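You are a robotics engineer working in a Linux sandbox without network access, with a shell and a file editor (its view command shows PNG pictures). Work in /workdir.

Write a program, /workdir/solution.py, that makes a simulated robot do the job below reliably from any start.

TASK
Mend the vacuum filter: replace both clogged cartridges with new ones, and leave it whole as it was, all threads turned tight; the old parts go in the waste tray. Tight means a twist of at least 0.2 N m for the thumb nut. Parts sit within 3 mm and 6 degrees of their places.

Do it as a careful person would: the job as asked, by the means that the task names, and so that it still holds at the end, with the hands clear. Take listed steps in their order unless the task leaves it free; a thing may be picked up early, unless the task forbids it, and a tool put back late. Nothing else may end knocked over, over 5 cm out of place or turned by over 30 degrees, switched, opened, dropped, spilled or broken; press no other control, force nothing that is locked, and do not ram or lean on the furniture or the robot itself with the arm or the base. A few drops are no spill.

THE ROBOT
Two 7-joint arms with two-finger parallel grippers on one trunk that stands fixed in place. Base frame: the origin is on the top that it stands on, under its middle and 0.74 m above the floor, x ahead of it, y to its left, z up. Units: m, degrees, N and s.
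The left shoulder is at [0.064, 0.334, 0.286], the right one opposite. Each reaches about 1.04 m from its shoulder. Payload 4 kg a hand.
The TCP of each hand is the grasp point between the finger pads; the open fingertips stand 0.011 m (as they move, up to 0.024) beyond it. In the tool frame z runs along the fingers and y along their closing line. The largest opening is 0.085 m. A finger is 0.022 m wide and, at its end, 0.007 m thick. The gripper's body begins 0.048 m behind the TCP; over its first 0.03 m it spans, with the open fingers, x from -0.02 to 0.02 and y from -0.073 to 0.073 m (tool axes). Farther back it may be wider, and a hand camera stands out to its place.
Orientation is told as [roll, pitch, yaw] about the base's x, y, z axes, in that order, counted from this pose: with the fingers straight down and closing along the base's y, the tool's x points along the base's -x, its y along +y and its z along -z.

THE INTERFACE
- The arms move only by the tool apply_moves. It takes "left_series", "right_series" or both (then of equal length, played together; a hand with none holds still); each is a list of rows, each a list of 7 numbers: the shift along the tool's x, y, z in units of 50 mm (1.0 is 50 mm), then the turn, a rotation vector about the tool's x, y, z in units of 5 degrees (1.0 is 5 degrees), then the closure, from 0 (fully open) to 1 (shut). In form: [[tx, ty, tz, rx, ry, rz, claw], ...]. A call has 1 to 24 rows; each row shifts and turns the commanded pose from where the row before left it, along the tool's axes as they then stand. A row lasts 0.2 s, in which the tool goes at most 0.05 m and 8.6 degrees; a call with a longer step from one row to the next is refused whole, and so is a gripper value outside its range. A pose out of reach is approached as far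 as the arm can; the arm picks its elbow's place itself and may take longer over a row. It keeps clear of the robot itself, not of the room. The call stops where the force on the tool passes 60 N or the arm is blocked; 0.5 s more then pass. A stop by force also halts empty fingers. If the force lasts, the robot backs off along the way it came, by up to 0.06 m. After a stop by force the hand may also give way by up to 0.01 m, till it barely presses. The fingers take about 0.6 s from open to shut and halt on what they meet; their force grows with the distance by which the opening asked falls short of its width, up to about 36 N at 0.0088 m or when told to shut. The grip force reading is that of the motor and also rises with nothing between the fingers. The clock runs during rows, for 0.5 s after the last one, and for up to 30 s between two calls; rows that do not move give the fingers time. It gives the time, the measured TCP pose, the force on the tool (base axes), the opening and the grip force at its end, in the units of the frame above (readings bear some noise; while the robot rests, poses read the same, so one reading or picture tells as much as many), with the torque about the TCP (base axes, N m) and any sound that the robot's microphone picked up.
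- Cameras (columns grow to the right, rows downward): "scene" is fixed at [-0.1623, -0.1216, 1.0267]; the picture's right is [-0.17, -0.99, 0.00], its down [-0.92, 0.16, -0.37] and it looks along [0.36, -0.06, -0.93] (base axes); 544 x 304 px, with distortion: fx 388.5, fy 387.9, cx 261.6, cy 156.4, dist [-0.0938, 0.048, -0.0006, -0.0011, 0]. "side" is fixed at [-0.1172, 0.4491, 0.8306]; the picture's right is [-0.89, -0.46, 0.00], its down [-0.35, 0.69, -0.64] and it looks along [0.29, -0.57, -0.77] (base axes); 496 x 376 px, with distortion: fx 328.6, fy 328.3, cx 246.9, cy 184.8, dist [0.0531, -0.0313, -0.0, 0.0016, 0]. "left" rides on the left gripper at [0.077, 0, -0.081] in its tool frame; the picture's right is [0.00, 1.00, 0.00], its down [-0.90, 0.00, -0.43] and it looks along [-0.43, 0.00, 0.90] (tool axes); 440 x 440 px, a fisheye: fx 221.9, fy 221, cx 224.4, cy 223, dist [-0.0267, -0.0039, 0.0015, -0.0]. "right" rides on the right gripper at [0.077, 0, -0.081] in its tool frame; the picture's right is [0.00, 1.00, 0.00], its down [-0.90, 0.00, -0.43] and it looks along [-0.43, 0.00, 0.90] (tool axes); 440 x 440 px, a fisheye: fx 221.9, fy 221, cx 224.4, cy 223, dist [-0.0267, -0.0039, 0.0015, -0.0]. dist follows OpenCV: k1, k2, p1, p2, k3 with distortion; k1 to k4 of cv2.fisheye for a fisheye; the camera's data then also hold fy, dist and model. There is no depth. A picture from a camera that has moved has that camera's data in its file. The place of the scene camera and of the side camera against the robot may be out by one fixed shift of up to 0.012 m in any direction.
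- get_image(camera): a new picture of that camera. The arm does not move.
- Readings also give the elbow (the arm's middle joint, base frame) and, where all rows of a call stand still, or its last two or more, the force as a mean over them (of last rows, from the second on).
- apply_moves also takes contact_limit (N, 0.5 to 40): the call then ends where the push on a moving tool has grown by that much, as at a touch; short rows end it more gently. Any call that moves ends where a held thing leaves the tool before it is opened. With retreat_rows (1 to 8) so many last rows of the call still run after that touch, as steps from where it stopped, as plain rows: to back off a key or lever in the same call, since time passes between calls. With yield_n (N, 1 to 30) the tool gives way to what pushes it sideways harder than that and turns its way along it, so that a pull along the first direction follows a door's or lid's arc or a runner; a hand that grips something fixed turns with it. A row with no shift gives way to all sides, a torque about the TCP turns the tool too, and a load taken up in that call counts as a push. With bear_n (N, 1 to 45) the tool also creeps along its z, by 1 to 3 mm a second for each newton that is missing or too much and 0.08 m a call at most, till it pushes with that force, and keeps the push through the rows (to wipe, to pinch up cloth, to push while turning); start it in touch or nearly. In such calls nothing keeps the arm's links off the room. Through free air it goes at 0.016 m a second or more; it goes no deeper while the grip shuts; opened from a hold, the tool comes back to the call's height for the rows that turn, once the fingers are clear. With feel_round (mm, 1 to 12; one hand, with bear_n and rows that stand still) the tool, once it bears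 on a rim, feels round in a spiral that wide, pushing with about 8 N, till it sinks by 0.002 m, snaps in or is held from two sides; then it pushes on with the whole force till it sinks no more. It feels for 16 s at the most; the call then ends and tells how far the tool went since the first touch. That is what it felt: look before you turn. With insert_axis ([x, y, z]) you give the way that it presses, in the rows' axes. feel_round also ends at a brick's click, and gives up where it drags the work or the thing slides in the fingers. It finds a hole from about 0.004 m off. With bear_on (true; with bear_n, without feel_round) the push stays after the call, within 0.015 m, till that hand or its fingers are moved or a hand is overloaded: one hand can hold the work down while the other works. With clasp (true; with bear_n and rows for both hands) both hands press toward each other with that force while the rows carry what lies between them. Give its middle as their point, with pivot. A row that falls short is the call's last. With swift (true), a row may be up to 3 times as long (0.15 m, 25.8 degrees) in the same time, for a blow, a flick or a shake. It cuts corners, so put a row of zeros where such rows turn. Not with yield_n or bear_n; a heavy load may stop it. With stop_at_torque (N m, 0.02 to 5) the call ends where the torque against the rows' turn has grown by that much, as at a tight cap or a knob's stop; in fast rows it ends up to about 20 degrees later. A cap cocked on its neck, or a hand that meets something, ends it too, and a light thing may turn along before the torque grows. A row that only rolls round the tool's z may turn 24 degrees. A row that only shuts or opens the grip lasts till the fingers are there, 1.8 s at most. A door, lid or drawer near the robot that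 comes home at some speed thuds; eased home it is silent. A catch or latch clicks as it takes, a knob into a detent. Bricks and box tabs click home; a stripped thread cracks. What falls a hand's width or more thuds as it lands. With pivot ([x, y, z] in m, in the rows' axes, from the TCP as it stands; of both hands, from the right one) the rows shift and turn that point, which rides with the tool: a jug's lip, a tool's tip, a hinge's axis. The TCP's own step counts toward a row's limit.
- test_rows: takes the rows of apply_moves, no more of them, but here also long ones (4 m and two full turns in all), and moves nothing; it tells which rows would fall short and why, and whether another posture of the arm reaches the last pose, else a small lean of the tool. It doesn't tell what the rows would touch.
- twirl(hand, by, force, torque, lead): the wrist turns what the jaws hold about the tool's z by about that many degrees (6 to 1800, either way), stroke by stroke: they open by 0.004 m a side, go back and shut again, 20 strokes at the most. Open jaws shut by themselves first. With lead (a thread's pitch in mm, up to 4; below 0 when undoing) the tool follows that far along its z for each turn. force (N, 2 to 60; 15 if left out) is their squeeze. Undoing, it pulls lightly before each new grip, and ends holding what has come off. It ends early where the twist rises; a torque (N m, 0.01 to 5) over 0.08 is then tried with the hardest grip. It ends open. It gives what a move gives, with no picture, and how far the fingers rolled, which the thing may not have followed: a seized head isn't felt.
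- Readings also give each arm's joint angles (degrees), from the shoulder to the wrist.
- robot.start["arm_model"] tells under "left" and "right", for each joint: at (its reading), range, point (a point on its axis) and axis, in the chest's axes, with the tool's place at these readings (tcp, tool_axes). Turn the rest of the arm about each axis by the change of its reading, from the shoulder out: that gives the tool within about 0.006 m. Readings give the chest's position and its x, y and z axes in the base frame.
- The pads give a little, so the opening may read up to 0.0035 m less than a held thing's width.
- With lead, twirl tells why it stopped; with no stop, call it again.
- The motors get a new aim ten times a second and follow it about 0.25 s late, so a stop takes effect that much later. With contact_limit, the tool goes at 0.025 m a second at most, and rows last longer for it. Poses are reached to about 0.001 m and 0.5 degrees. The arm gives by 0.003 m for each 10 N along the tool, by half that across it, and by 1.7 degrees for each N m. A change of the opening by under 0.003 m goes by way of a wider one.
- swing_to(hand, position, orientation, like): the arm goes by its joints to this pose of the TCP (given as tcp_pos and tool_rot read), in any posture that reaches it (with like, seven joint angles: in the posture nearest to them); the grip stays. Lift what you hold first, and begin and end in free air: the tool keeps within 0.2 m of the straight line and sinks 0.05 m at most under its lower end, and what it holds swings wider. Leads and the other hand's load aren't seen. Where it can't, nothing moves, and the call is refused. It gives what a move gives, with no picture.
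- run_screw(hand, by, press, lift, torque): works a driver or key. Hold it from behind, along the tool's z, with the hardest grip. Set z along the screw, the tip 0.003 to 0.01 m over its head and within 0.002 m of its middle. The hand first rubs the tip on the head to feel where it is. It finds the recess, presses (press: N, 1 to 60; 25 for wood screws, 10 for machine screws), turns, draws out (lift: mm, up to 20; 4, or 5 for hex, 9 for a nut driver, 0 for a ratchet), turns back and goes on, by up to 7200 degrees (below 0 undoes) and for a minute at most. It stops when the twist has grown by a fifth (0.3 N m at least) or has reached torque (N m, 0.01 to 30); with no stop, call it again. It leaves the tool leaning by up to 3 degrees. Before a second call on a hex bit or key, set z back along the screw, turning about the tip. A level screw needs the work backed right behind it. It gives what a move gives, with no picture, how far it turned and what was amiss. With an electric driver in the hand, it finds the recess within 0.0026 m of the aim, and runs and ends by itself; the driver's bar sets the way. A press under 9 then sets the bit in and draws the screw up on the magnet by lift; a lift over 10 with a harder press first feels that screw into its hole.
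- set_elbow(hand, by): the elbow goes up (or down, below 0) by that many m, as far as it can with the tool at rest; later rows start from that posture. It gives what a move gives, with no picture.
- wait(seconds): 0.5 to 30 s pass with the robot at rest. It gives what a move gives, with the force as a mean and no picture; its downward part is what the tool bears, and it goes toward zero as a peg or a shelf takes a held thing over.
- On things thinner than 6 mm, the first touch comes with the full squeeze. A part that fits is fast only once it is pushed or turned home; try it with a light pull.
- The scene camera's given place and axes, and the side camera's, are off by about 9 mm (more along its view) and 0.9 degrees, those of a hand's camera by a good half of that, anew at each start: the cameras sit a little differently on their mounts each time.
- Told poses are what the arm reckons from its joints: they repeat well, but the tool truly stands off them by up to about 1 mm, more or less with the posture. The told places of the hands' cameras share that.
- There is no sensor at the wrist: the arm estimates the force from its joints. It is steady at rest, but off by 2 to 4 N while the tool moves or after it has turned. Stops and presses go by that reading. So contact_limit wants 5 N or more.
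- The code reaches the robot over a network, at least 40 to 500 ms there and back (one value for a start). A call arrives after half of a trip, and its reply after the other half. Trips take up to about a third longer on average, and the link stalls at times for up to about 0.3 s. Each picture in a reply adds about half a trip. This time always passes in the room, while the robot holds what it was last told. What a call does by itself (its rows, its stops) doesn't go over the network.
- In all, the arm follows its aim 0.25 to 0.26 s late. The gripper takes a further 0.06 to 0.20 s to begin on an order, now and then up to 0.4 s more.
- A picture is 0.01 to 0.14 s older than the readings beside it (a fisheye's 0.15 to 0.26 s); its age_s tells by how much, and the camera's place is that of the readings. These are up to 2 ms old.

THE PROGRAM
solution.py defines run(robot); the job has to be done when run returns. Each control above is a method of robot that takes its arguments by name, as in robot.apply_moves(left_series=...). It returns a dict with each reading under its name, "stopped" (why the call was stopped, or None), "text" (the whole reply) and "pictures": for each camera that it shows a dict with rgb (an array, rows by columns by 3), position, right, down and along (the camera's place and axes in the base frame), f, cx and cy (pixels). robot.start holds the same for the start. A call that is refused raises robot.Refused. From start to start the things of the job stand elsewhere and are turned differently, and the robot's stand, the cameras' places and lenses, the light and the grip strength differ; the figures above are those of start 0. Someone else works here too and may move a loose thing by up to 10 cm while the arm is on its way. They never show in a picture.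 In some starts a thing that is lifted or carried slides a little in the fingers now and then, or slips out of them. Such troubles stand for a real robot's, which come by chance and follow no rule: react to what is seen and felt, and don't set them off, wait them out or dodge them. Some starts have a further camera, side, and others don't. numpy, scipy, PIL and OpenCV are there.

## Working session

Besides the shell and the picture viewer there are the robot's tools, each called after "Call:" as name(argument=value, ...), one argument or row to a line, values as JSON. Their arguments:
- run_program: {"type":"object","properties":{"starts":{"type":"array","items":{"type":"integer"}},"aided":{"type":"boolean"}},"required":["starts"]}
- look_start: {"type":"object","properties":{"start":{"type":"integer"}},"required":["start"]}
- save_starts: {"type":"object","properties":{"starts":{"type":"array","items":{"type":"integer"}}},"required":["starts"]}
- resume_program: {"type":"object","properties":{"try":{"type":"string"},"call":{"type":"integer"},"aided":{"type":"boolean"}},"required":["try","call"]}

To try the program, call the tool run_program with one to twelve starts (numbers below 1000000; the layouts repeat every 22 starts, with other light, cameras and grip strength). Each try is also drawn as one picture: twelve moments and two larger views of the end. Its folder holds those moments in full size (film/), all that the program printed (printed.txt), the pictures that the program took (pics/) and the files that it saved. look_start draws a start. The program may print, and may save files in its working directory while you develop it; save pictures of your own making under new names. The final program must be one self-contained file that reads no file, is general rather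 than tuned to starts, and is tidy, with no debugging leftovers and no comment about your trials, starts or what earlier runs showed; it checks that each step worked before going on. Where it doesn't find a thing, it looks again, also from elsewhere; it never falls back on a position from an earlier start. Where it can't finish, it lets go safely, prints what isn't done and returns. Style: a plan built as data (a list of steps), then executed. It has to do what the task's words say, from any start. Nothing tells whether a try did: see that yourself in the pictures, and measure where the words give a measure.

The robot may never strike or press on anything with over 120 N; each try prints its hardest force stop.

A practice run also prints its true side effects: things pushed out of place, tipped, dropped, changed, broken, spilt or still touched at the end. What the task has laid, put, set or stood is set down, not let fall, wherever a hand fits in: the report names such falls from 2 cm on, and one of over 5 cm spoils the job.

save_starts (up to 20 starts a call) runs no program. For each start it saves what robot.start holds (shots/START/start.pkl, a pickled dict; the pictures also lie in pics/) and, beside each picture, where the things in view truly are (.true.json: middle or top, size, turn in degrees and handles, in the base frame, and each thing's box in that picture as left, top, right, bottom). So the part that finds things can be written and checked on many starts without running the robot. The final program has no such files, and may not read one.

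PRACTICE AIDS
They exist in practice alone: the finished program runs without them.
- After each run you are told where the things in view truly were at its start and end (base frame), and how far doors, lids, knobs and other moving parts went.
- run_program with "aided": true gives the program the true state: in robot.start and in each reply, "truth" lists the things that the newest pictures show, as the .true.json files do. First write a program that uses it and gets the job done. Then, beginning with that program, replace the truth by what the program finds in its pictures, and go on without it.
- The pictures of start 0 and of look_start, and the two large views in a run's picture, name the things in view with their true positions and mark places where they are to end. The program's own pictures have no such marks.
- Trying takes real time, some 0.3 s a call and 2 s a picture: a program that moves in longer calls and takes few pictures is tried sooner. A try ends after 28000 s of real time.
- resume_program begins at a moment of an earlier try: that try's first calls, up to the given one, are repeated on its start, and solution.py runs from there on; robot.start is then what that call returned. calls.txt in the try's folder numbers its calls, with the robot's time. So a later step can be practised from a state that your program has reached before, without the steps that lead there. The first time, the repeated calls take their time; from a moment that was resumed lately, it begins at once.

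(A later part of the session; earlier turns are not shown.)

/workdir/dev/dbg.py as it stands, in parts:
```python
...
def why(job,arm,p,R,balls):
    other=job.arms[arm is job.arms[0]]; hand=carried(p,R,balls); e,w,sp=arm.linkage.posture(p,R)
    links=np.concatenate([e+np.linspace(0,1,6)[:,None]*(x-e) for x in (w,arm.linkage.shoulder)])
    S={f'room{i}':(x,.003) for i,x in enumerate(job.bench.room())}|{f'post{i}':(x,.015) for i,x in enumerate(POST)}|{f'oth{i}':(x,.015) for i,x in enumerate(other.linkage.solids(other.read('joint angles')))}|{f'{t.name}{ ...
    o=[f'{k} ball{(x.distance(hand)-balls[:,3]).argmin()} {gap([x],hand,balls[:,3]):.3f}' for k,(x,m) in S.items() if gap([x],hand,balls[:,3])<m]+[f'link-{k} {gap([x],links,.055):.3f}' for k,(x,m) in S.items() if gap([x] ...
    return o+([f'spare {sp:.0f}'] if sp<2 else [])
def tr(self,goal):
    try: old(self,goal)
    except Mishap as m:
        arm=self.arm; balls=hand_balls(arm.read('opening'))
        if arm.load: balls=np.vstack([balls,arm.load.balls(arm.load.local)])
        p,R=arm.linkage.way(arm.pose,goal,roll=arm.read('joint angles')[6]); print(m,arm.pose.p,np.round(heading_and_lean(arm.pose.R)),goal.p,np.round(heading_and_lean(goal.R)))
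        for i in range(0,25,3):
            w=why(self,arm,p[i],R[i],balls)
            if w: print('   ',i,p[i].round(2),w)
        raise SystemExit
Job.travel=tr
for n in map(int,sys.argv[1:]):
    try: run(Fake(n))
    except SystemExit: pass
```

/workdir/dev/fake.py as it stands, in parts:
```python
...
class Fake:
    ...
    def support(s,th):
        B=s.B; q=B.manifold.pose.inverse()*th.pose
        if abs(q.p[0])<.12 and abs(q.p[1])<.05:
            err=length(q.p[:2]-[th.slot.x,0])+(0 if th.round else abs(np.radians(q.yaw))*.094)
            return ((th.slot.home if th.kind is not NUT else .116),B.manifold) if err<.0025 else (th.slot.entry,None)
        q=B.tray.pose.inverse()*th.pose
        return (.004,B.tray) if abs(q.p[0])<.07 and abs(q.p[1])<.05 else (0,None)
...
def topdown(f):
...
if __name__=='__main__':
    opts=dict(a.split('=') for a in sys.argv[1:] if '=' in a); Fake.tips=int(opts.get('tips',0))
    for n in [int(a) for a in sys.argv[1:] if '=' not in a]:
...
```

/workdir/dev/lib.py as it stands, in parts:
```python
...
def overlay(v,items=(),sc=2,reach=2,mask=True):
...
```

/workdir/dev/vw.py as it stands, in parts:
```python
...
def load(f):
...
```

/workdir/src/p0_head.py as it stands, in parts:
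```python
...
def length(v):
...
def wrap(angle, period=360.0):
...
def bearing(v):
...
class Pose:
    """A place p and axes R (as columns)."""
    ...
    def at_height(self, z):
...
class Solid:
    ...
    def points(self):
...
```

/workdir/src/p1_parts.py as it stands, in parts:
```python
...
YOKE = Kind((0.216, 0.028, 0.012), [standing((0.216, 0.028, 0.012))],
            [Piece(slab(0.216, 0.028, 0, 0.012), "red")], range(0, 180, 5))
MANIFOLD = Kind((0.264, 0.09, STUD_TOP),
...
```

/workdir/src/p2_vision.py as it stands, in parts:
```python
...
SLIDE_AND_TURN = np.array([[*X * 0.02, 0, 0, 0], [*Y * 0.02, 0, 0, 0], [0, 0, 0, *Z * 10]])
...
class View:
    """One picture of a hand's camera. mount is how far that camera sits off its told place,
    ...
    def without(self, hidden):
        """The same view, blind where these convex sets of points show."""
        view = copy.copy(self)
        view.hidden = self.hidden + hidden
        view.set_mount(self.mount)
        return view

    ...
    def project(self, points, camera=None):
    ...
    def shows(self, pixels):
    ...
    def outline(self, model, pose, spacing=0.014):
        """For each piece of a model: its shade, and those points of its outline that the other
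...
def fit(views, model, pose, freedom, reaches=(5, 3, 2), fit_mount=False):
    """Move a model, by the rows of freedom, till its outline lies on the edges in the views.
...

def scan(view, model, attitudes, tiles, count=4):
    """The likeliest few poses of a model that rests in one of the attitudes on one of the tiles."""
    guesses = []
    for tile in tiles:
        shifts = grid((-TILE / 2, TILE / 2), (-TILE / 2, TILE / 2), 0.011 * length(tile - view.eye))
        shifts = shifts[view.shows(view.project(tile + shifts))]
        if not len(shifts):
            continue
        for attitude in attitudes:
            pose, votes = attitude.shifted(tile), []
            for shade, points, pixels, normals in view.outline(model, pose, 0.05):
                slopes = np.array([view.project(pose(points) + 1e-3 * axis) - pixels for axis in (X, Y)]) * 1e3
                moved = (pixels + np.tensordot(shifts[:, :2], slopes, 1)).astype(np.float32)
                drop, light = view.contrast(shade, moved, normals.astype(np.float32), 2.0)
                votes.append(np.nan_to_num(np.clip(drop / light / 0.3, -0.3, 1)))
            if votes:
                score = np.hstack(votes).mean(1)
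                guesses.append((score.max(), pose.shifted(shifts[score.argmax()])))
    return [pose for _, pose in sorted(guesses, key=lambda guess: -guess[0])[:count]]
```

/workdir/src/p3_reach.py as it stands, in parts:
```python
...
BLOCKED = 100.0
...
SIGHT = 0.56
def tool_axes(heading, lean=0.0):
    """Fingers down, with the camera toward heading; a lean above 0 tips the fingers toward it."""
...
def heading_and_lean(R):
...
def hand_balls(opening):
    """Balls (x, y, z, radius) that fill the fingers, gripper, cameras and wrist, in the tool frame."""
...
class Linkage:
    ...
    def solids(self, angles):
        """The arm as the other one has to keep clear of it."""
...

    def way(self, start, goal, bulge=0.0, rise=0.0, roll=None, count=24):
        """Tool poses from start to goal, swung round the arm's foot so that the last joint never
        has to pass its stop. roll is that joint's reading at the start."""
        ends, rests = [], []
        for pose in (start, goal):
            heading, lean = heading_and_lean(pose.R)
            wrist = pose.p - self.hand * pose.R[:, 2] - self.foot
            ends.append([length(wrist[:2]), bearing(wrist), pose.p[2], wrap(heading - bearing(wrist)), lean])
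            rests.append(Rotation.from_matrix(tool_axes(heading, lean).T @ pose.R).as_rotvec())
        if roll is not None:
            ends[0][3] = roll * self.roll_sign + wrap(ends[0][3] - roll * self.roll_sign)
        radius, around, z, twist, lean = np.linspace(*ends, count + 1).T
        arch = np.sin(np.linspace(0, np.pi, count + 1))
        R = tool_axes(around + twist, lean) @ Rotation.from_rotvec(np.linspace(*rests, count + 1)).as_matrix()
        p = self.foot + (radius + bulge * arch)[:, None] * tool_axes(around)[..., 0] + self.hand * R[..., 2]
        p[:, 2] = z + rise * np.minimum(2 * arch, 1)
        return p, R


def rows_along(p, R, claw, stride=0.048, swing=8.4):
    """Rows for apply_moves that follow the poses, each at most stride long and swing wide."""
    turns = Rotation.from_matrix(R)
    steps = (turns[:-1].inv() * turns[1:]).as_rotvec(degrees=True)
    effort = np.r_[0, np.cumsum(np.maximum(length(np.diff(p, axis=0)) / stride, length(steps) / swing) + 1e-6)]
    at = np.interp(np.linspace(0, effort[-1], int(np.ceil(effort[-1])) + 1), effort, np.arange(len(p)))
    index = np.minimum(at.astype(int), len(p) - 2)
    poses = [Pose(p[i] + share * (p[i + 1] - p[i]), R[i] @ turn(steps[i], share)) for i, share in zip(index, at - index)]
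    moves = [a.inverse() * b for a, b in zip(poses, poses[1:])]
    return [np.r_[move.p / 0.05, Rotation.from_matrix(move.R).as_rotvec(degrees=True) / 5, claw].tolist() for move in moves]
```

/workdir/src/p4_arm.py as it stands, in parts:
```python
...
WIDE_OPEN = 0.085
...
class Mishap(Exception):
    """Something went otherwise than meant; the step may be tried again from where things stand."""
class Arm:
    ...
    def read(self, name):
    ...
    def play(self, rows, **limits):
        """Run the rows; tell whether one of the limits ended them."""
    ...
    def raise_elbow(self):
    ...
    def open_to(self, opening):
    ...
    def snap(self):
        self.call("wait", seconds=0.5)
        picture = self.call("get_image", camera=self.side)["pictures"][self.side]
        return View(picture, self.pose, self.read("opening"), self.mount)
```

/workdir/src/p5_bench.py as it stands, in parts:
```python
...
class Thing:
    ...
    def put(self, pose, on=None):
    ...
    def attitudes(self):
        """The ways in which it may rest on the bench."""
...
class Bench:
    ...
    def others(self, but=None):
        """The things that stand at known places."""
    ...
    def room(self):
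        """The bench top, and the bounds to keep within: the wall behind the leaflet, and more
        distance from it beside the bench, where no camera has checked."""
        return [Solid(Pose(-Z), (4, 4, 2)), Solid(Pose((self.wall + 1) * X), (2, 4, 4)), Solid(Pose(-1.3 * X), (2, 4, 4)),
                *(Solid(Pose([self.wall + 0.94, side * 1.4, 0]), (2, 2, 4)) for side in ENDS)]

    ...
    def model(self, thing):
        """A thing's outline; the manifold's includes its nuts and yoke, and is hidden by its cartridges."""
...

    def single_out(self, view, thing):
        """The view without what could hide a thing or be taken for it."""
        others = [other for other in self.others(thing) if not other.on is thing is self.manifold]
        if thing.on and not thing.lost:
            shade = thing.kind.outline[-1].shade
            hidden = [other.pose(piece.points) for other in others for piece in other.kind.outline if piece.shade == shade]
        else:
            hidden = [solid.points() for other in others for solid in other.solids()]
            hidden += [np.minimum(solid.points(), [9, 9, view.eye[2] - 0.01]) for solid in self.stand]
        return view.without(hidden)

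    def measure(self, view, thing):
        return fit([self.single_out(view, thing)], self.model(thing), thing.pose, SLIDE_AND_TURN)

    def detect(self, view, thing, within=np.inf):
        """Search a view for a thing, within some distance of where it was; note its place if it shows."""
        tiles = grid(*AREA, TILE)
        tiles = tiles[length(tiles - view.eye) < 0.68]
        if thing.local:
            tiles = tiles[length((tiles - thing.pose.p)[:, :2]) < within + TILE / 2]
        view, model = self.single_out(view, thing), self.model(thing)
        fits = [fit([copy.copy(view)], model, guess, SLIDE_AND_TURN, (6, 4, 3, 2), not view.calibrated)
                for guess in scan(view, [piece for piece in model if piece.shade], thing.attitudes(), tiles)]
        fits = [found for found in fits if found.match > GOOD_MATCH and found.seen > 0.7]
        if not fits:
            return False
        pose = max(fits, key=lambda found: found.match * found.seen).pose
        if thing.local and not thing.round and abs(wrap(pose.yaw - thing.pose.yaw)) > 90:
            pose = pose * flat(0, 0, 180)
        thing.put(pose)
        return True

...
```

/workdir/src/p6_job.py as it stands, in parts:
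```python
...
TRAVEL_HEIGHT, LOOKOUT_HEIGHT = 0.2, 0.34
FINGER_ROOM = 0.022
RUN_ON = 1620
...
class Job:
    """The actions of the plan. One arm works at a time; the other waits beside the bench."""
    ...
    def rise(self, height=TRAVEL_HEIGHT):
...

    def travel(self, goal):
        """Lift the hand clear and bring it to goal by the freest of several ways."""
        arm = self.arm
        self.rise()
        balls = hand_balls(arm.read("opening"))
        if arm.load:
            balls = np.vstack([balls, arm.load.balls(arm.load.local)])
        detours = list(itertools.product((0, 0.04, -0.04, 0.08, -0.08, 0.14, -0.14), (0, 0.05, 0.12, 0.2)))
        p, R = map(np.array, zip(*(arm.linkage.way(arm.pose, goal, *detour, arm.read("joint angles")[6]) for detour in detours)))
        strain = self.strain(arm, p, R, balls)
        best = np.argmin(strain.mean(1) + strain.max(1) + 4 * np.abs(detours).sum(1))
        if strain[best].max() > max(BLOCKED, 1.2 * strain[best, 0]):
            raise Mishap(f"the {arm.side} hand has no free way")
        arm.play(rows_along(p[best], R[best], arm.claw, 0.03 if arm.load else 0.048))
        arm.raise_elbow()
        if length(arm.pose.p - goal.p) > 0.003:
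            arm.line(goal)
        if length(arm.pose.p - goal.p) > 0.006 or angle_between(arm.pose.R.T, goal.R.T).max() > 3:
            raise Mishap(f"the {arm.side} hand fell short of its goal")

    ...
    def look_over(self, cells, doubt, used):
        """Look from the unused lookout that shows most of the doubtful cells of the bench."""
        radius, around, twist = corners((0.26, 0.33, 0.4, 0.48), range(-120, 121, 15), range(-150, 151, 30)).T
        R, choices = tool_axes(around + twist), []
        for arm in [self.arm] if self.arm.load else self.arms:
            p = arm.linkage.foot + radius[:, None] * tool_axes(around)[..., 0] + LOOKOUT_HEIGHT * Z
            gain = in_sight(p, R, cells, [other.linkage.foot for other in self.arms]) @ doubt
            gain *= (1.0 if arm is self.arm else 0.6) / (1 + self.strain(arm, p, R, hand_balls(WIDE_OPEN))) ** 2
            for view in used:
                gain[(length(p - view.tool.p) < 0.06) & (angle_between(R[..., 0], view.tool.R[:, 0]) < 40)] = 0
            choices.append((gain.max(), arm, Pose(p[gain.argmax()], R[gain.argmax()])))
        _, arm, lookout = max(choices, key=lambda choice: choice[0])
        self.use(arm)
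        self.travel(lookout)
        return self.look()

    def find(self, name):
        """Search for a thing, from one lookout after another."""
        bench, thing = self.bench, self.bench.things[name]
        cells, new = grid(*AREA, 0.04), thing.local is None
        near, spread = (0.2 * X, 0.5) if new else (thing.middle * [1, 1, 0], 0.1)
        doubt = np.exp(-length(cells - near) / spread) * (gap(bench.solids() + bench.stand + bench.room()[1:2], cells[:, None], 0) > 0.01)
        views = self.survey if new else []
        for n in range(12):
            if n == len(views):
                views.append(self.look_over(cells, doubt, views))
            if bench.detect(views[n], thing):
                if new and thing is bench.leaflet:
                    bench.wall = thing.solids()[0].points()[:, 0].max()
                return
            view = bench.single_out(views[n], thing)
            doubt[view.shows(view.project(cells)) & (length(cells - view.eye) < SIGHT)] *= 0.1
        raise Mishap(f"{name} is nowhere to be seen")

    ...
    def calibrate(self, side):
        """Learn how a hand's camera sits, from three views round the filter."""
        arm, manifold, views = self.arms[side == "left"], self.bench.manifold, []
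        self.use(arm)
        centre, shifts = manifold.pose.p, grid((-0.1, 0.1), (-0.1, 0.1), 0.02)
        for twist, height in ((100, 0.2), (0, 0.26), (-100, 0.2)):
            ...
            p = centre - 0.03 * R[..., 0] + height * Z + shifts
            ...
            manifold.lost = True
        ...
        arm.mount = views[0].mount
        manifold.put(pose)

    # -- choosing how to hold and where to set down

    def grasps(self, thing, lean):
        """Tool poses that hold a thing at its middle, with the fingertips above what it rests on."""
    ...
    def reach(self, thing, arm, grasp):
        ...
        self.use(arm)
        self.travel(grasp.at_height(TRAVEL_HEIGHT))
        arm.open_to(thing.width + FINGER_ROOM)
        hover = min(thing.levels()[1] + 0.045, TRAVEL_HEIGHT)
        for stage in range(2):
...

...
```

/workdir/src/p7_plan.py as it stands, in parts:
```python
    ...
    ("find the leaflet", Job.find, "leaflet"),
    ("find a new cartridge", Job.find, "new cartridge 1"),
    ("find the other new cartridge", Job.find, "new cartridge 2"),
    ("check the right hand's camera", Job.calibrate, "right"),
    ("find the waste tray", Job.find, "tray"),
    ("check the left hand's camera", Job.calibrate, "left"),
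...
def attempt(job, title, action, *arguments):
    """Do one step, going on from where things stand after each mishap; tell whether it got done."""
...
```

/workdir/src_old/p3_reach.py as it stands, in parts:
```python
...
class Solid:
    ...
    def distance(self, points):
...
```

```bash
cd /workdir && python3 - <<'E'
s=open('src/p3_reach.py').read()
a=s.index('    def way('); b=s.index('def rows_along')
s=s[:a]+'''    def way(self, start, goal, roll, inner, rise, haste):
        """Tool poses from start to goal. The wrist goes straight, but no nearer than inner to the arm's
        foot, and higher by rise. The hand turns early or late, by haste, and so that the last joint,
        which reads roll, does not pass its stop."""
        ends, rests = [], []
        for pose in (start, goal):
            heading, lean = heading_and_lean(pose.R)
            wrist = pose.p - self.hand * pose.R[:, 2] - self.foot
            ends.append([length(wrist[:2]), bearing(wrist), pose.p[2], wrap(heading - bearing(wrist)), lean])
            rests.append(Rotation.from_matrix(tool_axes(heading, lean).T @ pose.R).as_rotvec())
        radius, around, height, twist, lean = np.array(ends).T
        twist[0] = roll * self.roll_sign + wrap(twist[0] - roll * self.roll_sign)

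        def between(pair, share):
            return pair[0] + np.multiply.outer(share, pair[1] - pair[0])

        def arch(share):
            return np.minimum(2.5 * np.sin(np.pi * share), 1)

        fine, swing = np.linspace(0, 1, 200), np.radians(np.clip(abs(around[1] - around[0]), 1, 150))
        straight = radius.prod() * np.sin(swing) / (radius[0] * np.sin(fine * swing) + radius[1] * np.sin((1 - fine) * swing))
        least = np.minimum(straight, inner)
        track = np.maximum(straight, least + arch(fine) * (inner - least))[:, None] * tool_axes(between(around, fine))[..., 0]
        gone = np.r_[0, np.cumsum(length(np.diff(track, axis=0)) + 1e-5)]
        share = np.linspace(0, 1, 33)
        track = np.column_stack([np.interp(share * gone[-1], gone, column) for column in track.T])
        R = tool_axes(bearing(track) + between(twist, share ** haste), between(lean, share ** haste))
        R = R @ Rotation.from_rotvec(between(rests, share)).as_matrix()
        p = self.foot + track + self.hand * R[..., 2]
        p[:, 2] = between(height, share) + rise * arch(share)
        return p, R


'''+s[b:]
open('src/p3_reach.py','w').write(s)
s=open('src/p6_job.py').read()
a=s.index('        detours = list'); b=s.index('        if strain[best].max()')
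s=s[:a]+'''        detours = itertools.product((0.26, 0.22, 0.31, 0.38), (0, 0.05, 0.12), (1, 0.4, 2.5))
        p, R = map(np.array, zip(*(arm.linkage.way(arm.pose, goal, arm.read("joint angles")[6], *detour) for detour in detours)))
        strain = self.strain(arm, p, R, balls)
        best = np.argmin(strain.mean(1) + strain.max(1) + 3 * length(np.diff(p, axis=1)).sum(1))
'''+s[b:]
a=s.index('        views = self.survey if new'); b=s.index('        raise Mishap(f"{name} is nowhere')
s=s[:a]+'''        views = self.survey if new else []
        for n in range(len(views) + LOOKOUTS):
            if n == len(views):
                views.append(self.look_over(cells, doubt, views))
            if bench.detect(views[n], thing):
                if new and thing is bench.leaflet:
                    bench.wall = thing.solids()[0].points()[:, 0].max()
                return
            view = bench.bare(views[n], thing)
            doubt[view.shows(view.project(cells)) & (length(cells - view.eye) < SIGHT)] *= 0.2
'''+s[b:]
s=s.replace("FINGER_ROOM = 0.022","LOOKOUTS = 5\nFINGER_ROOM = 0.022")
s=s.replace('''        manifold.put(pose)

''','''        manifold.put(pose)
        self.survey = [View(view.picture, view.tool, WIDE_OPEN, arm.mount) if view.picture["side"] == side else view
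                       for view in self.survey]

''')
open('src/p6_job.py','w').write(s)
s=open('src/p4_arm.py').read()
s=s.replace("return View(picture, self.pose","return View(dict(picture, side=self.side), self.pose")
open('src/p4_arm.py','w').write(s)
s=open('src/p5_bench.py').read()
a=s.index('    def single_out('); b=s.index('    def measure(')
s=s[:a]+'''    def blockers(self, thing):
        """The solids that may hide a thing."""
        return self.stand + [solid for other in self.others(thing) if not other.on is thing is self.manifold for solid in other.solids()]

    def bare(self, view, thing):
        """The view, where it shows the bare bench or the thing."""
        return view.without([solid.points() for solid in self.blockers(thing)])

    def single_out(self, view, thing, pose=None):
        """The view without what could hide a thing, were it at pose, or be taken for it."""
        if thing.on and not pose:
            shade = thing.kind.outline[-1].shade
            return view.without([other.pose(piece.points) for other in self.others(thing)
                                 for piece in other.kind.outline if piece.shade == shade])
        sight_line = np.linspace(view.eye, (pose or thing.pose)(thing.height / 2 * Z), 30)
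        return view.without([solid.points() for solid in self.blockers(thing)
                             if solid.distance(sight_line).min() < length(thing.kind.size) / 2])

'''+s[b:]
a=s.index('        view, model = self.single_out'); b=s.index('        fits = [found for')
s=s[:a]+'''        model = self.model(thing)
        guesses = scan(view, self.bare(view, thing), [piece for piece in model if piece.shade], thing.attitudes(), tiles)
        fits = [fit([self.single_out(view, thing, guess)], model, guess, SLIDE_AND_TURN, (6, 4, 3, 2), not view.calibrated)
                for guess in guesses]
'''+s[b:]
open('src/p5_bench.py','w').write(s)
s=open('src/p2_vision.py').read()
s=s.replace('''def scan(view, model, attitudes, tiles, count=4):
    """The likeliest few poses of a model that rests in one of the attitudes on one of the tiles."""''','''def scan(view, bare, model, attitudes, tiles, count=4):
    """The likeliest few poses of a model that rests in one of the attitudes on one of the tiles,
    at a place which the view bare shows."""''').replace("shifts[view.shows(view.project(tile + shifts))]","shifts[bare.shows(view.project(tile + shifts))]")
s=s.replace("view.hidden = self.hidden + hidden","view.hidden = self.hidden + [np.minimum(points, [np.inf, np.inf, self.eye[2] - 0.005]) for points in hidden]")
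open('src/p2_vision.py','w').write(s)
s=open('src/p7_plan.py').read()
l='''    ("check the right hand's camera", Job.calibrate, "right"),\n'''
s=s.replace(l,'').replace('    ("find a new cartridge"',l+'    ("find a new cartridge"')
open('src/p7_plan.py','w').write(s)
E
sed -i "s/p,R=arm.linkage.way(arm.pose,goal,roll=arm.read('joint angles')\[6\])/p,R=arm.linkage.way(arm.pose,goal,arm.read('joint angles')[6],.26,0,1)/; s/range(0,25,3)/range(0,33,4)/; s/if gap(\[x\],links,.07)<0\]/if gap([x],links,.07)<0 and k!='col']/" dev/dbg.py
cat > dev/all.sh <<'E'
cd /workdir/dev
timeout 1500 python3 fake.py 0 1 2 3 4 5 6 7 8 9 10 "$@" > /tmp/f1.txt 2>&1 &
timeout 1500 python3 fake.py 20 21 11 12 13 14 15 16 17 18 19 "$@" > /tmp/f2.txt 2>&1; wait; uniq -c /tmp/f1.txt | cut -c6-; uniq -c /tmp/f2.txt | cut -c6-
E
bash dev/all.sh
```

```text
Still running in the background as job /tmp/bash_jobs.1000/af6974728ad0 (pid 2536).
```

```bash
uniq -c /tmp/f1.txt | cut -c6-; uniq -c /tmp/f2.txt | cut -c6-; ps aux | grep fake | head; free -m
```

```text
 7 find the waste tray: tray is nowhere to be seen
 1 find the waste tray: the left hand has no free way
 1 0 FAIL r0 r1 r0 r3 r1 r0 l36  sim 182 cpu 278 []
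 8 fit the first new cartridge: new cartridge 1 did not go home
 1 1 FAIL r0 r1 r0 r3 r0 r0 r0 l3 r4 r4 l4 l4 l4 r4 r4 l46  sim 1108 cpu 45 []
 8 unscrew the first thumb nut: the right hand has no free way
 1 2 FAIL r0 r1 r0 r3 r0 r0 r0 l3 r0  sim 48 cpu 24 []
 8 fit the first new cartridge: the left hand has no free way
 1 3 FAIL r0 r1 r0 r3 r0 r0 r0 l3 l4 l4 r4 r4 l4 r4 r4 l0  sim 635 cpu 36 []
 8 fit the first new cartridge: no hand can get at new cartridge 1
 1 4 FAIL r0 r1 r0 r3 r0 r0 r0 l3 l4 l4 l4 l4 l4 l4 r4 r0  sim 608 cpu 40 []
 8 fit the first new cartridge: new cartridge 1 does not get to the manifold
 1 5 FAIL r0 r1 r0 r3 r0 r0 r0 l3 r4 l4 l4 r4 r4 r4 r4 l160  sim 1675 cpu 129 []
 8 fit the first new cartridge: new cartridge 1 does not get to the manifold
 1 6 FAIL r0 r1 r0 r3 r0 r1 r0 l3 l4 l4 l4 l4 l4 l4 r4 l160  sim 1667 cpu 134 []
 8 fit the first new cartridge: no hand can get at new cartridge 1
 1 7 FAIL r0 r1 r0 r3 r0 r0 r0 l3 l4 l4 l4 l4 l4 r4 r4 r0  sim 604 cpu 56 []
 8 fit the first new cartridge: new cartridge 1 did not go home
 1 8 FAIL r0 r1 r0 r3 r0 r0 r0 l3 l4 l4 l4 r4 r4 r4 r4 l46  sim 1079 cpu 75 []
 8 lift off the yoke: the right hand has no free way
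 1 20 FAIL r0 r1 r0 r3 r1 r0 r0 l3 l4 l4 r0  sim 486 cpu 45 []
 8 fit the first new cartridge: new cartridge 1 does not get to the manifold
 1 21 FAIL r0 r1 r0 r3 r0 r0 r0 l3 r4 r4 l4 r4 r4 r4 l4 l160  sim 1682 cpu 98 []
 8 fit the first new cartridge: new cartridge 1 does not get to the manifold
 1 11 FAIL r0 r1 r0 r3 r0 r0 r0 l3 r4 r4 r4 r4 r4 r4 r4 l160  sim 1655 cpu 115 []
 8 fit the first new cartridge: new cartridge 1 does not get to the manifold
 1 12 FAIL r0 r1 r0 r3 r0 r0 r0 l3 r4 r4 r4 r4 r4 r4 r4 l160  sim 1654 cpu 104 []
 8 fit the first new cartridge: new cartridge 1 does not get to the manifold
 1 13 FAIL r0 r1 r0 r3 r0 r0 r0 l3 r4 r4 l4 l4 l4 r4 r4 l160  sim 1669 cpu 118 []
 8 fit the first new cartridge: new cartridge 1 does not get to the manifold
 1 14 FAIL r0 r1 r0 r3 r0 r0 r0 l3 r4 r4 r4 r4 r4 r4 r4 l160  sim 1655 cpu 130 []
 8 fit the first new cartridge: new cartridge 1 does not get to the manifold
 1 15 FAIL r0 r1 r0 r3 r0 r0 r0 l3 l4 l4 l4 l4 l4 r4 r4 l160  sim 1652 cpu 153 []
 8 fit the first new cartridge: new cartridge 1 did not go home
 1 16 FAIL r0 r1 r0 r3 r0 r0 r0 l3 l4 l4 l4 l4 l4 r4 r4 l46  sim 1095 cpu 65 []
 8 fit the first new cartridge: new cartridge 1 did not go home
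 1 17 FAIL r0 r1 r0 r3 r0 r0 r0 l3 l4 l4 r4 r4 l4 l4 l4 l46  sim 1077 cpu 49 []
 8 fit the first new cartridge: the left hand has no free way
 1 18 FAIL r0 r1 r0 r3 r0 r0 r0 l3 r4 r4 l4 l4 l4 l4 r4 l0  sim 621 cpu 42 []
 8 fit the first new cartridge: new cartridge 1 does not get to the manifold
 1 19 FAIL r0 r1 r0 r3 r0 r0 r0 l3 r4 r4 r4 r4 r4 r4 r4 l160  sim 1654 cpu 126 []
agent     2542  0.0  0.0   7696  3196 ?        S    03:00   0:00 timeout 1500 python3 fake.py 0 1 2 3 4 5 6 7 8 9 10
agent     2735  0.0  0.0   4320  2692 ?        S    03:19   0:00 grep fake
               total        used        free      shared  buff/cache   available
Mem:            3984         533        3492          13         164        3451
Swap:              0           0           0
```

```bash
kill -- -$(cat /tmp/bash_jobs.1000/af6974728ad0/pid); cd /workdir && python3 - <<'E'
s=open('dev/fake.py').read()
s=s.replace("            err=length(q.p[:2]-[th.slot.x,0])","            th.slot=th.slot._replace(x=abs(th.slot.x)*np.sign(q.p[0]))\n            err=length(q.p[:2]-[th.slot.x,0])")
s=s.replace("Fake.tips=int(opts.get('tips',0))","Fake.tips=int(opts.get('tips',0)); lib.TRIES=int(opts.get('tries',2))")
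open('dev/fake.py','w').write(s)
s=open('src/p1_parts.py').read().replace("range(0, 180, 5)","range(-180, 0, 5)"); open('src/p1_parts.py','w').write(s)
s=open('dev/dbg.py').read()
a=s.index('for n in map')
s=s[:a]+'''for n in map(int,sys.argv[1:]):
    f=Fake(n); job=Job(f); lib.TRIES=1; print('==',n)
    try:
        for st in PLAN:
            if not attempt(job,*st): break
    except SystemExit: pass
    else:
        if st is PLAN[-1]: continue
    print(st[0],[(t.name,t.pose.p.round(3).tolist()[:2]) for t in job.bench.others() if not t.on]); cv2.imwrite(f'v/top{n}.png',topdown(f)); cv2.imwrite(f'v/last{n}.png',f.last['rgb'][...,::-1])
'''
open('dev/dbg.py','w').write(s)
E
cd dev; (timeout 570 python3 dbg.py 0 2 3 20  > /tmp/f1.txt 2>&1 & timeout 570 python3 dbg.py 4 5 7 18 > /tmp/f2.txt 2>&1; wait; cat /tmp/f1.txt /tmp/f2.txt)
```

```text
== 0
find the waste tray: tray is nowhere to be seen
find the waste tray [('manifold', [0.163, -0.109]), ('leaflet', [0.352, -0.174]), ('new cartridge 1', [-0.024, -0.242]), ('new cartridge 2', [-0.005, -0.19])]
== 2
the right hand has no free way [-0.0023 -0.6847  0.37  ] [-100.    0.] [0.1731 0.2219 0.2   ] [45.  0.]
    32 [0.17 0.22 0.2 ] ['oth1 ball12 0.011']
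unscrew the second thumb nut [('manifold', [0.149, 0.131]), ('leaflet', [0.352, 0.077]), ('tray', [0.228, 0.43]), ('nut 1', [0.164, -0.08]), ('new cartridge 1', [-0.002, -0.092]), ('new cartridge 2', [0.155, -0.161])]
== 3
the left hand has no free way [-0.0026  0.6844  0.37  ] [100.   0.] [-0.0016 -0.1015  0.2   ] [-90.   0.]
    28 [0.06 0.02 0.22] ['post2 ball4 0.009']
fit the first new cartridge [('manifold', [0.148, -0.016]), ('leaflet', [0.36, -0.018]), ('tray', [0.263, 0.329]), ('yoke', [0.084, 0.176]), ('nut 1', [0.18, -0.192]), ('nut 2', [0.18, 0.176]), ('bowl 1', [0.244, -0.304]), ('bowl 2', [0.34, -0.288]), ('new cartridge 1', [-0.002, -0.101]), ('new cartridge 2', [0.026, -0.186])]
== 20
the right hand has no free way [-0.0027 -0.6845  0.37  ] [-100.    0.] [0.1382 0.0007 0.2   ] [90.  0.]
    16 [ 0.31 -0.39  0.29] ['room4 ball20 -0.023', 'link-room4 0.001']
unscrew the second thumb nut [('manifold', [0.146, -0.093]), ('leaflet', [0.328, -0.167]), ('tray', [0.126, 0.165]), ('nut 1', [0.02, -0.16]), ('new cartridge 1', [-0.064, -0.303]), ('new cartridge 2', [-0.056, -0.219])]
find the waste tray: tray is nowhere to be seen
find the waste tray: tray is nowhere to be seen
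find the waste tray: tray is nowhere to be seen
find the waste tray: tray is nowhere to be seen
find the waste tray: tray is nowhere to be seen
find the waste tray: tray is nowhere to be seen
find the waste tray: tray is nowhere to be seen
find the waste tray: tray is nowhere to be seen
9 FAIL r0 r1 r0 r3 r0 r0 l40  sim 206 cpu 355 []
nut 2 is tight: 0.43 N m
nut 1 is tight: 0.43 N m
10 OK r0 r1 r0 r3 r0 r0 r0 l3 r4 l4 r4 r4 l4 r4 r4 l5 l9 r5 l5 r5 r5 l5 l4 l4 l1  sim 1380 cpu 81 []
== 4
the right hand has no free way [0.2566 0.2375 0.2   ] [-75.   0.] [ 0.0259 -0.2471  0.2   ] [135. -45.]
    16 [-0.05  0.03  0.2 ] ['post2 ball2 -0.030']
    20 [-0.09 -0.07  0.2 ] ['post2 ball15 -0.029']
    24 [-0.08 -0.18  0.2 ] ['post2 ball19 -0.020', 'link-post2 -0.015']
    28 [-0.03 -0.24  0.2 ] ['post2 ball19 -0.022', 'link-post2 -0.025']
fit the first new cartridge [('manifold', [0.168, -0.056]), ('leaflet', [0.402, -0.151]), ('tray', [0.252, 0.198]), ('yoke', [0.404, 0.224]), ('nut 1', [0.228, -0.24]), ('nut 2', [0.052, -0.112]), ('bowl 1', [0.212, -0.32]), ('bowl 2', [0.1, 0.144]), ('new cartridge 1', [0.026, -0.247]), ('new cartridge 2', [0.138, -0.418])]
== 5
fit the second new cartridge: new cartridge 2 does not get to the manifold
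fit the second new cartridge [('manifold', [0.178, 0.102]), ('leaflet', [0.394, 0.017]), ('tray', [0.275, 0.353]), ('yoke', [0.052, -0.144]), ('nut 1', [0.228, -0.08]), ('nut 2', [0.052, 0.16]), ('bowl 1', [0.276, -0.272]), ('bowl 2', [0.068, 0.096]), ('new cartridge 2', [0.244, -0.16])]
== 7
fit the second new cartridge: new cartridge 2 does not get to the manifold
fit the second new cartridge [('manifold', [0.173, -0.049]), ('leaflet', [0.412, -0.057]), ('tray', [0.217, 0.232]), ('yoke', [0.1, -0.176]), ('nut 1', [0.244, -0.224]), ('nut 2', [0.068, -0.112]), ('bowl 1', [0.26, -0.304]), ('bowl 2', [0.244, 0.064]), ('new cartridge 2', [0.18, -0.288])]
== 18
fit the second new cartridge: new cartridge 2 does not get to the manifold
fit the second new cartridge [('manifold', [0.175, 0.089]), ('leaflet', [0.412, 0.067]), ('tray', [0.269, 0.417]), ('yoke', [0.052, 0.128]), ('nut 1', [0.244, -0.08]), ('nut 2', [0.228, 0.272]), ('bowl 1', [0.404, -0.24]), ('bowl 2', [0.26, 0.208]), ('new cartridge 2', [0.148, -0.096])]
```

```bash
pkill -f fake.py; cd /workdir && python3 - <<'E'
s=open('src/p5_bench.py').read()
a=s.index('        if thing.on and not pose:'); b=s.index('    def measure(')
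s=s[:a]+'''        others = [other for other in self.others(thing) if not other.on is thing is self.manifold]
        hidden = [other.pose(piece.points) for other in others for piece in other.kind.outline
                  if piece.shade == thing.kind.outline[-1].shade]
        if pose or not thing.on:
            sight_line = np.linspace(view.eye, (pose or thing.pose)(thing.height / 2 * Z), 30)
            hidden += [solid.points() for solid in self.blockers(thing) if solid.distance(sight_line).min() < length(thing.kind.size) / 2]
        return view.without(hidden)

'''+s[b:]
s=s.replace("Pose([self.wall + 0.94, side * 1.4, 0])","Pose([max(self.wall - 0.065, 0.385) + 1, side * 1.4, 0])")
open('src/p5_bench.py','w').write(s)
s=open('src/p6_job.py').read()
a=s.index('    def travel('); b=s.index('        arm.raise_elbow()')
s=s[:a]+'''    def way(self, start, goal, roll):
        """Rows for the freest of several direct ways, or None if all are blocked."""
        arm = self.arm
        balls = hand_balls(WIDE_OPEN * (1 - arm.claw))
        if arm.load:
            balls = np.vstack([hand_balls(arm.load.width), arm.load.balls(arm.load.local)])
        detours = itertools.product((0.26, 0.21, 0.31, 0.38), (0, 0.05, 0.12), (1, 0.4, 2.5))
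        p, R = map(np.array, zip(*(arm.linkage.way(start, goal, roll, *detour) for detour in detours)))
        strain = self.strain(arm, p, R, balls)
        best = np.argmin(strain.mean(1) + strain.max(1) + 3 * length(np.diff(p, axis=1)).sum(1))
        if strain[best].max() < max(BLOCKED, 1.1 * strain[best, 0]):
            return rows_along(p[best], R[best], arm.claw, 0.03 if arm.load else 0.048)
        return None

    def route(self, goal):
        """Rows that lead to goal: directly, or else by way of a hub over the open bench."""
        arm, linkage, roll = self.arm, self.arm.linkage, self.arm.read("joint angles")[6]
        rows = self.way(arm.pose, goal, roll)
        if rows:
            return rows
        for twist, hub in itertools.product((0, 90, -90), HUBS * [1, np.sign(linkage.foot[1]), 1]):
            hub = Pose(hub, tool_axes(bearing(hub - linkage.foot) + twist))
            there = self.way(arm.pose, hub, roll)
            onward = there and self.way(hub, goal, twist * linkage.roll_sign)
            if onward:
                return there + onward
        raise Mishap(f"the {arm.side} hand has no free way")

    def travel(self, goal):
        """Lift the hand clear and bring it to goal."""
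        arm = self.arm
        self.rise()
        arm.play(self.route(goal))
'''+s[b:]
s=s.replace("LOOKOUTS = 5\n","HUBS = np.array([[0.22, 0.12, 0.26], [0.2, 0.0, 0.24], [0.2, -0.12, 0.24], [0.24, 0.2, 0.34], [0.22, 0.0, 0.36]])\nLOOKOUTS = 5\n")
s=s.replace('''        self.travel(grasp.at_height(TRAVEL_HEIGHT))
        arm.open_to(thing.width + FINGER_ROOM)
''','''        self.rise()
        arm.open_to(thing.width + FINGER_ROOM)
        self.travel(grasp.at_height(TRAVEL_HEIGHT))
''')
s=s.replace('''        self.travel(lookout)
        return''','''        self.travel(lookout)
        if arm.claw and not arm.load:
            arm.open_to(WIDE_OPEN)
        return''')
open('src/p6_job.py','w').write(s)
s=open('dev/dbg.py').read()
s=s.replace("for n in map","""oc=Bench.check_grip
def cg(self,view,thing):
    oc(self,view,thing)
    if thing.slid: print('  slid',thing.name,thing.local.p); cv2.imwrite('v/a.png',overlay(self.single_out(view,thing),[(thing.kind.outline,thing.pose)]))
Bench.check_grip=cg
och=Job.choose
def ch(self,thing,bearer):
    r=och(self,thing,bearer)
    if not r or thing.kind is FRESH: print('  choose',thing.name,thing.pose.p,bearer and bearer.name,r and (r[0].side,np.round(heading_and_lean(r[1].R))))
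    return r
Job.choose=ch
for n in map""")
open('dev/dbg.py','w').write(s)
E
cd dev; (timeout 570 python3 dbg.py 0 2 3 20  > /tmp/f1.txt 2>&1 & timeout 570 python3 dbg.py 4 5 9 > /tmp/f3.txt 2>&1; wait; cat /tmp/f1.txt /tmp/f3.txt | grep -v tight)
```

```text
== 0
find the waste tray: tray is nowhere to be seen
find the waste tray [('manifold', [0.163, -0.109]), ('leaflet', [0.352, -0.174]), ('new cartridge 1', [-0.024, -0.242]), ('new cartridge 2', [0.023, -0.42])]
== 2
  slid bowl 1 [0.    0.    0.051]
  choose new cartridge 1 [-0.0025 -0.0924  0.    ] manifold ('left', array([-75.,   0.]))
  choose new cartridge 2 [ 0.1554 -0.161   0.    ] manifold None
  choose new cartridge 2 [ 0.1554 -0.161   0.    ] None ('left', array([-60.,   0.]))
  choose new cartridge 2 [ 0.324 -0.288  0.   ] manifold None
  choose new cartridge 2 [ 0.324 -0.288  0.   ] None ('left', array([-60.,   0.]))
  choose new cartridge 2 [ 0.324 -0.288  0.   ] manifold None
  choose new cartridge 2 [ 0.324 -0.288  0.   ] None ('left', array([-60.,   0.]))
  choose new cartridge 2 [ 0.324 -0.288 -0.   ] manifold None
  choose new cartridge 2 [ 0.324 -0.288 -0.   ] None ('left', array([-60.,   0.]))
  choose new cartridge 2 [ 0.324 -0.288  0.   ] manifold None
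  choose new cartridge 2 [ 0.324 -0.288  0.   ] None ('left', array([-60.,   0.]))
fit the second new cartridge: new cartridge 2 does not get to the manifold
fit the second new cartridge [('manifold', [0.149, 0.131]), ('leaflet', [0.352, 0.077]), ('tray', [0.227, 0.43]), ('yoke', [0.292, -0.224]), ('nut 1', [0.164, -0.08]), ('nut 2', [0.036, 0.16]), ('bowl 1', [0.084, -0.112]), ('bowl 2', [0.212, 0.304]), ('new cartridge 2', [0.324, -0.288])]
== 3
  choose new cartridge 1 [-0.0016 -0.1015  0.    ] manifold ('left', array([-90.,   0.]))
  choose new cartridge 2 [ 0.0263 -0.1856  0.    ] manifold ('left', array([45.,  0.]))
== 20
  choose old cartridge 1 [ 0.1496 -0.1347  0.035 ] tray None
  choose old cartridge 1 [ 0.0361 -0.112   0.    ] tray None
  choose old cartridge 1 [ 0.0361 -0.112  -0.    ] tray None
  choose old cartridge 1 [ 0.0361 -0.112   0.    ] tray None
  choose old cartridge 1 [ 0.0361 -0.112   0.    ] tray None
put the first clogged cartridge in the tray: old cartridge 1 does not get to the tray
put the first clogged cartridge in the tray [('manifold', [0.146, -0.093]), ('leaflet', [0.328, -0.167]), ('tray', [0.126, 0.165]), ('yoke', [0.308, 0.208]), ('nut 1', [0.02, -0.16]), ('nut 2', [0.26, 0.112]), ('bowl 1', [0.356, 0.32]), ('bowl 2', [0.133, 0.175]), ('old cartridge 1', [0.036, -0.112]), ('new cartridge 1', [-0.064, -0.303]), ('new cartridge 2', [-0.056, -0.219])]
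== 4
  slid nut 2 [0.     0.     0.0273]
  choose new cartridge 1 [ 0.0259 -0.2471  0.    ] manifold None
  choose new cartridge 1 [ 0.0259 -0.2471  0.    ] None ('right', array([135., -45.]))
  choose new cartridge 1 [ 0.02   -0.2081 -0.    ] manifold ('left', array([120.,   0.]))
  choose new cartridge 2 [ 0.1376 -0.4183  0.    ] manifold None
  choose new cartridge 2 [ 0.1376 -0.4183  0.    ] None ('right', array([-45., -30.]))
  choose new cartridge 2 [ 0.068 -0.192 -0.   ] manifold ('left', array([45.,  0.]))
== 5
  choose new cartridge 1 [ 0.1571 -0.1258  0.    ] manifold ('left', array([150.,   0.]))
  choose new cartridge 2 [ 0.1978 -0.201   0.    ] manifold None
  choose new cartridge 2 [ 0.1978 -0.201   0.    ] None ('left', array([150.,   0.]))
  choose new cartridge 2 [ 0.244  -0.1601  0.    ] manifold None
  choose new cartridge 2 [ 0.244  -0.1601  0.    ] None ('left', array([150.,   0.]))
  choose new cartridge 2 [ 0.244  -0.1601 -0.    ] manifold None
  choose new cartridge 2 [ 0.244  -0.1601 -0.    ] None ('left', array([150.,   0.]))
  choose new cartridge 2 [ 0.244  -0.1601 -0.    ] manifold None
  choose new cartridge 2 [ 0.244  -0.1601 -0.    ] None ('left', array([150.,   0.]))
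  choose new cartridge 2 [ 0.244  -0.1601 -0.    ] manifold None
  choose new cartridge 2 [ 0.244  -0.1601 -0.    ] None ('left', array([150.,   0.]))
fit the second new cartridge: new cartridge 2 does not get to the manifold
fit the second new cartridge [('manifold', [0.178, 0.102]), ('leaflet', [0.394, 0.017]), ('tray', [0.275, 0.353]), ('yoke', [0.052, -0.144]), ('nut 1', [0.228, -0.08]), ('nut 2', [0.052, 0.16]), ('bowl 1', [0.276, -0.272]), ('bowl 2', [0.068, 0.096]), ('new cartridge 2', [0.244, -0.16])]
== 9
find the waste tray: tray is nowhere to be seen
find the waste tray [('manifold', [0.163, 0.016]), ('leaflet', [0.417, 0.045]), ('new cartridge 1', [0.034, -0.15]), ('new cartridge 2', [0.079, -0.237])]
```

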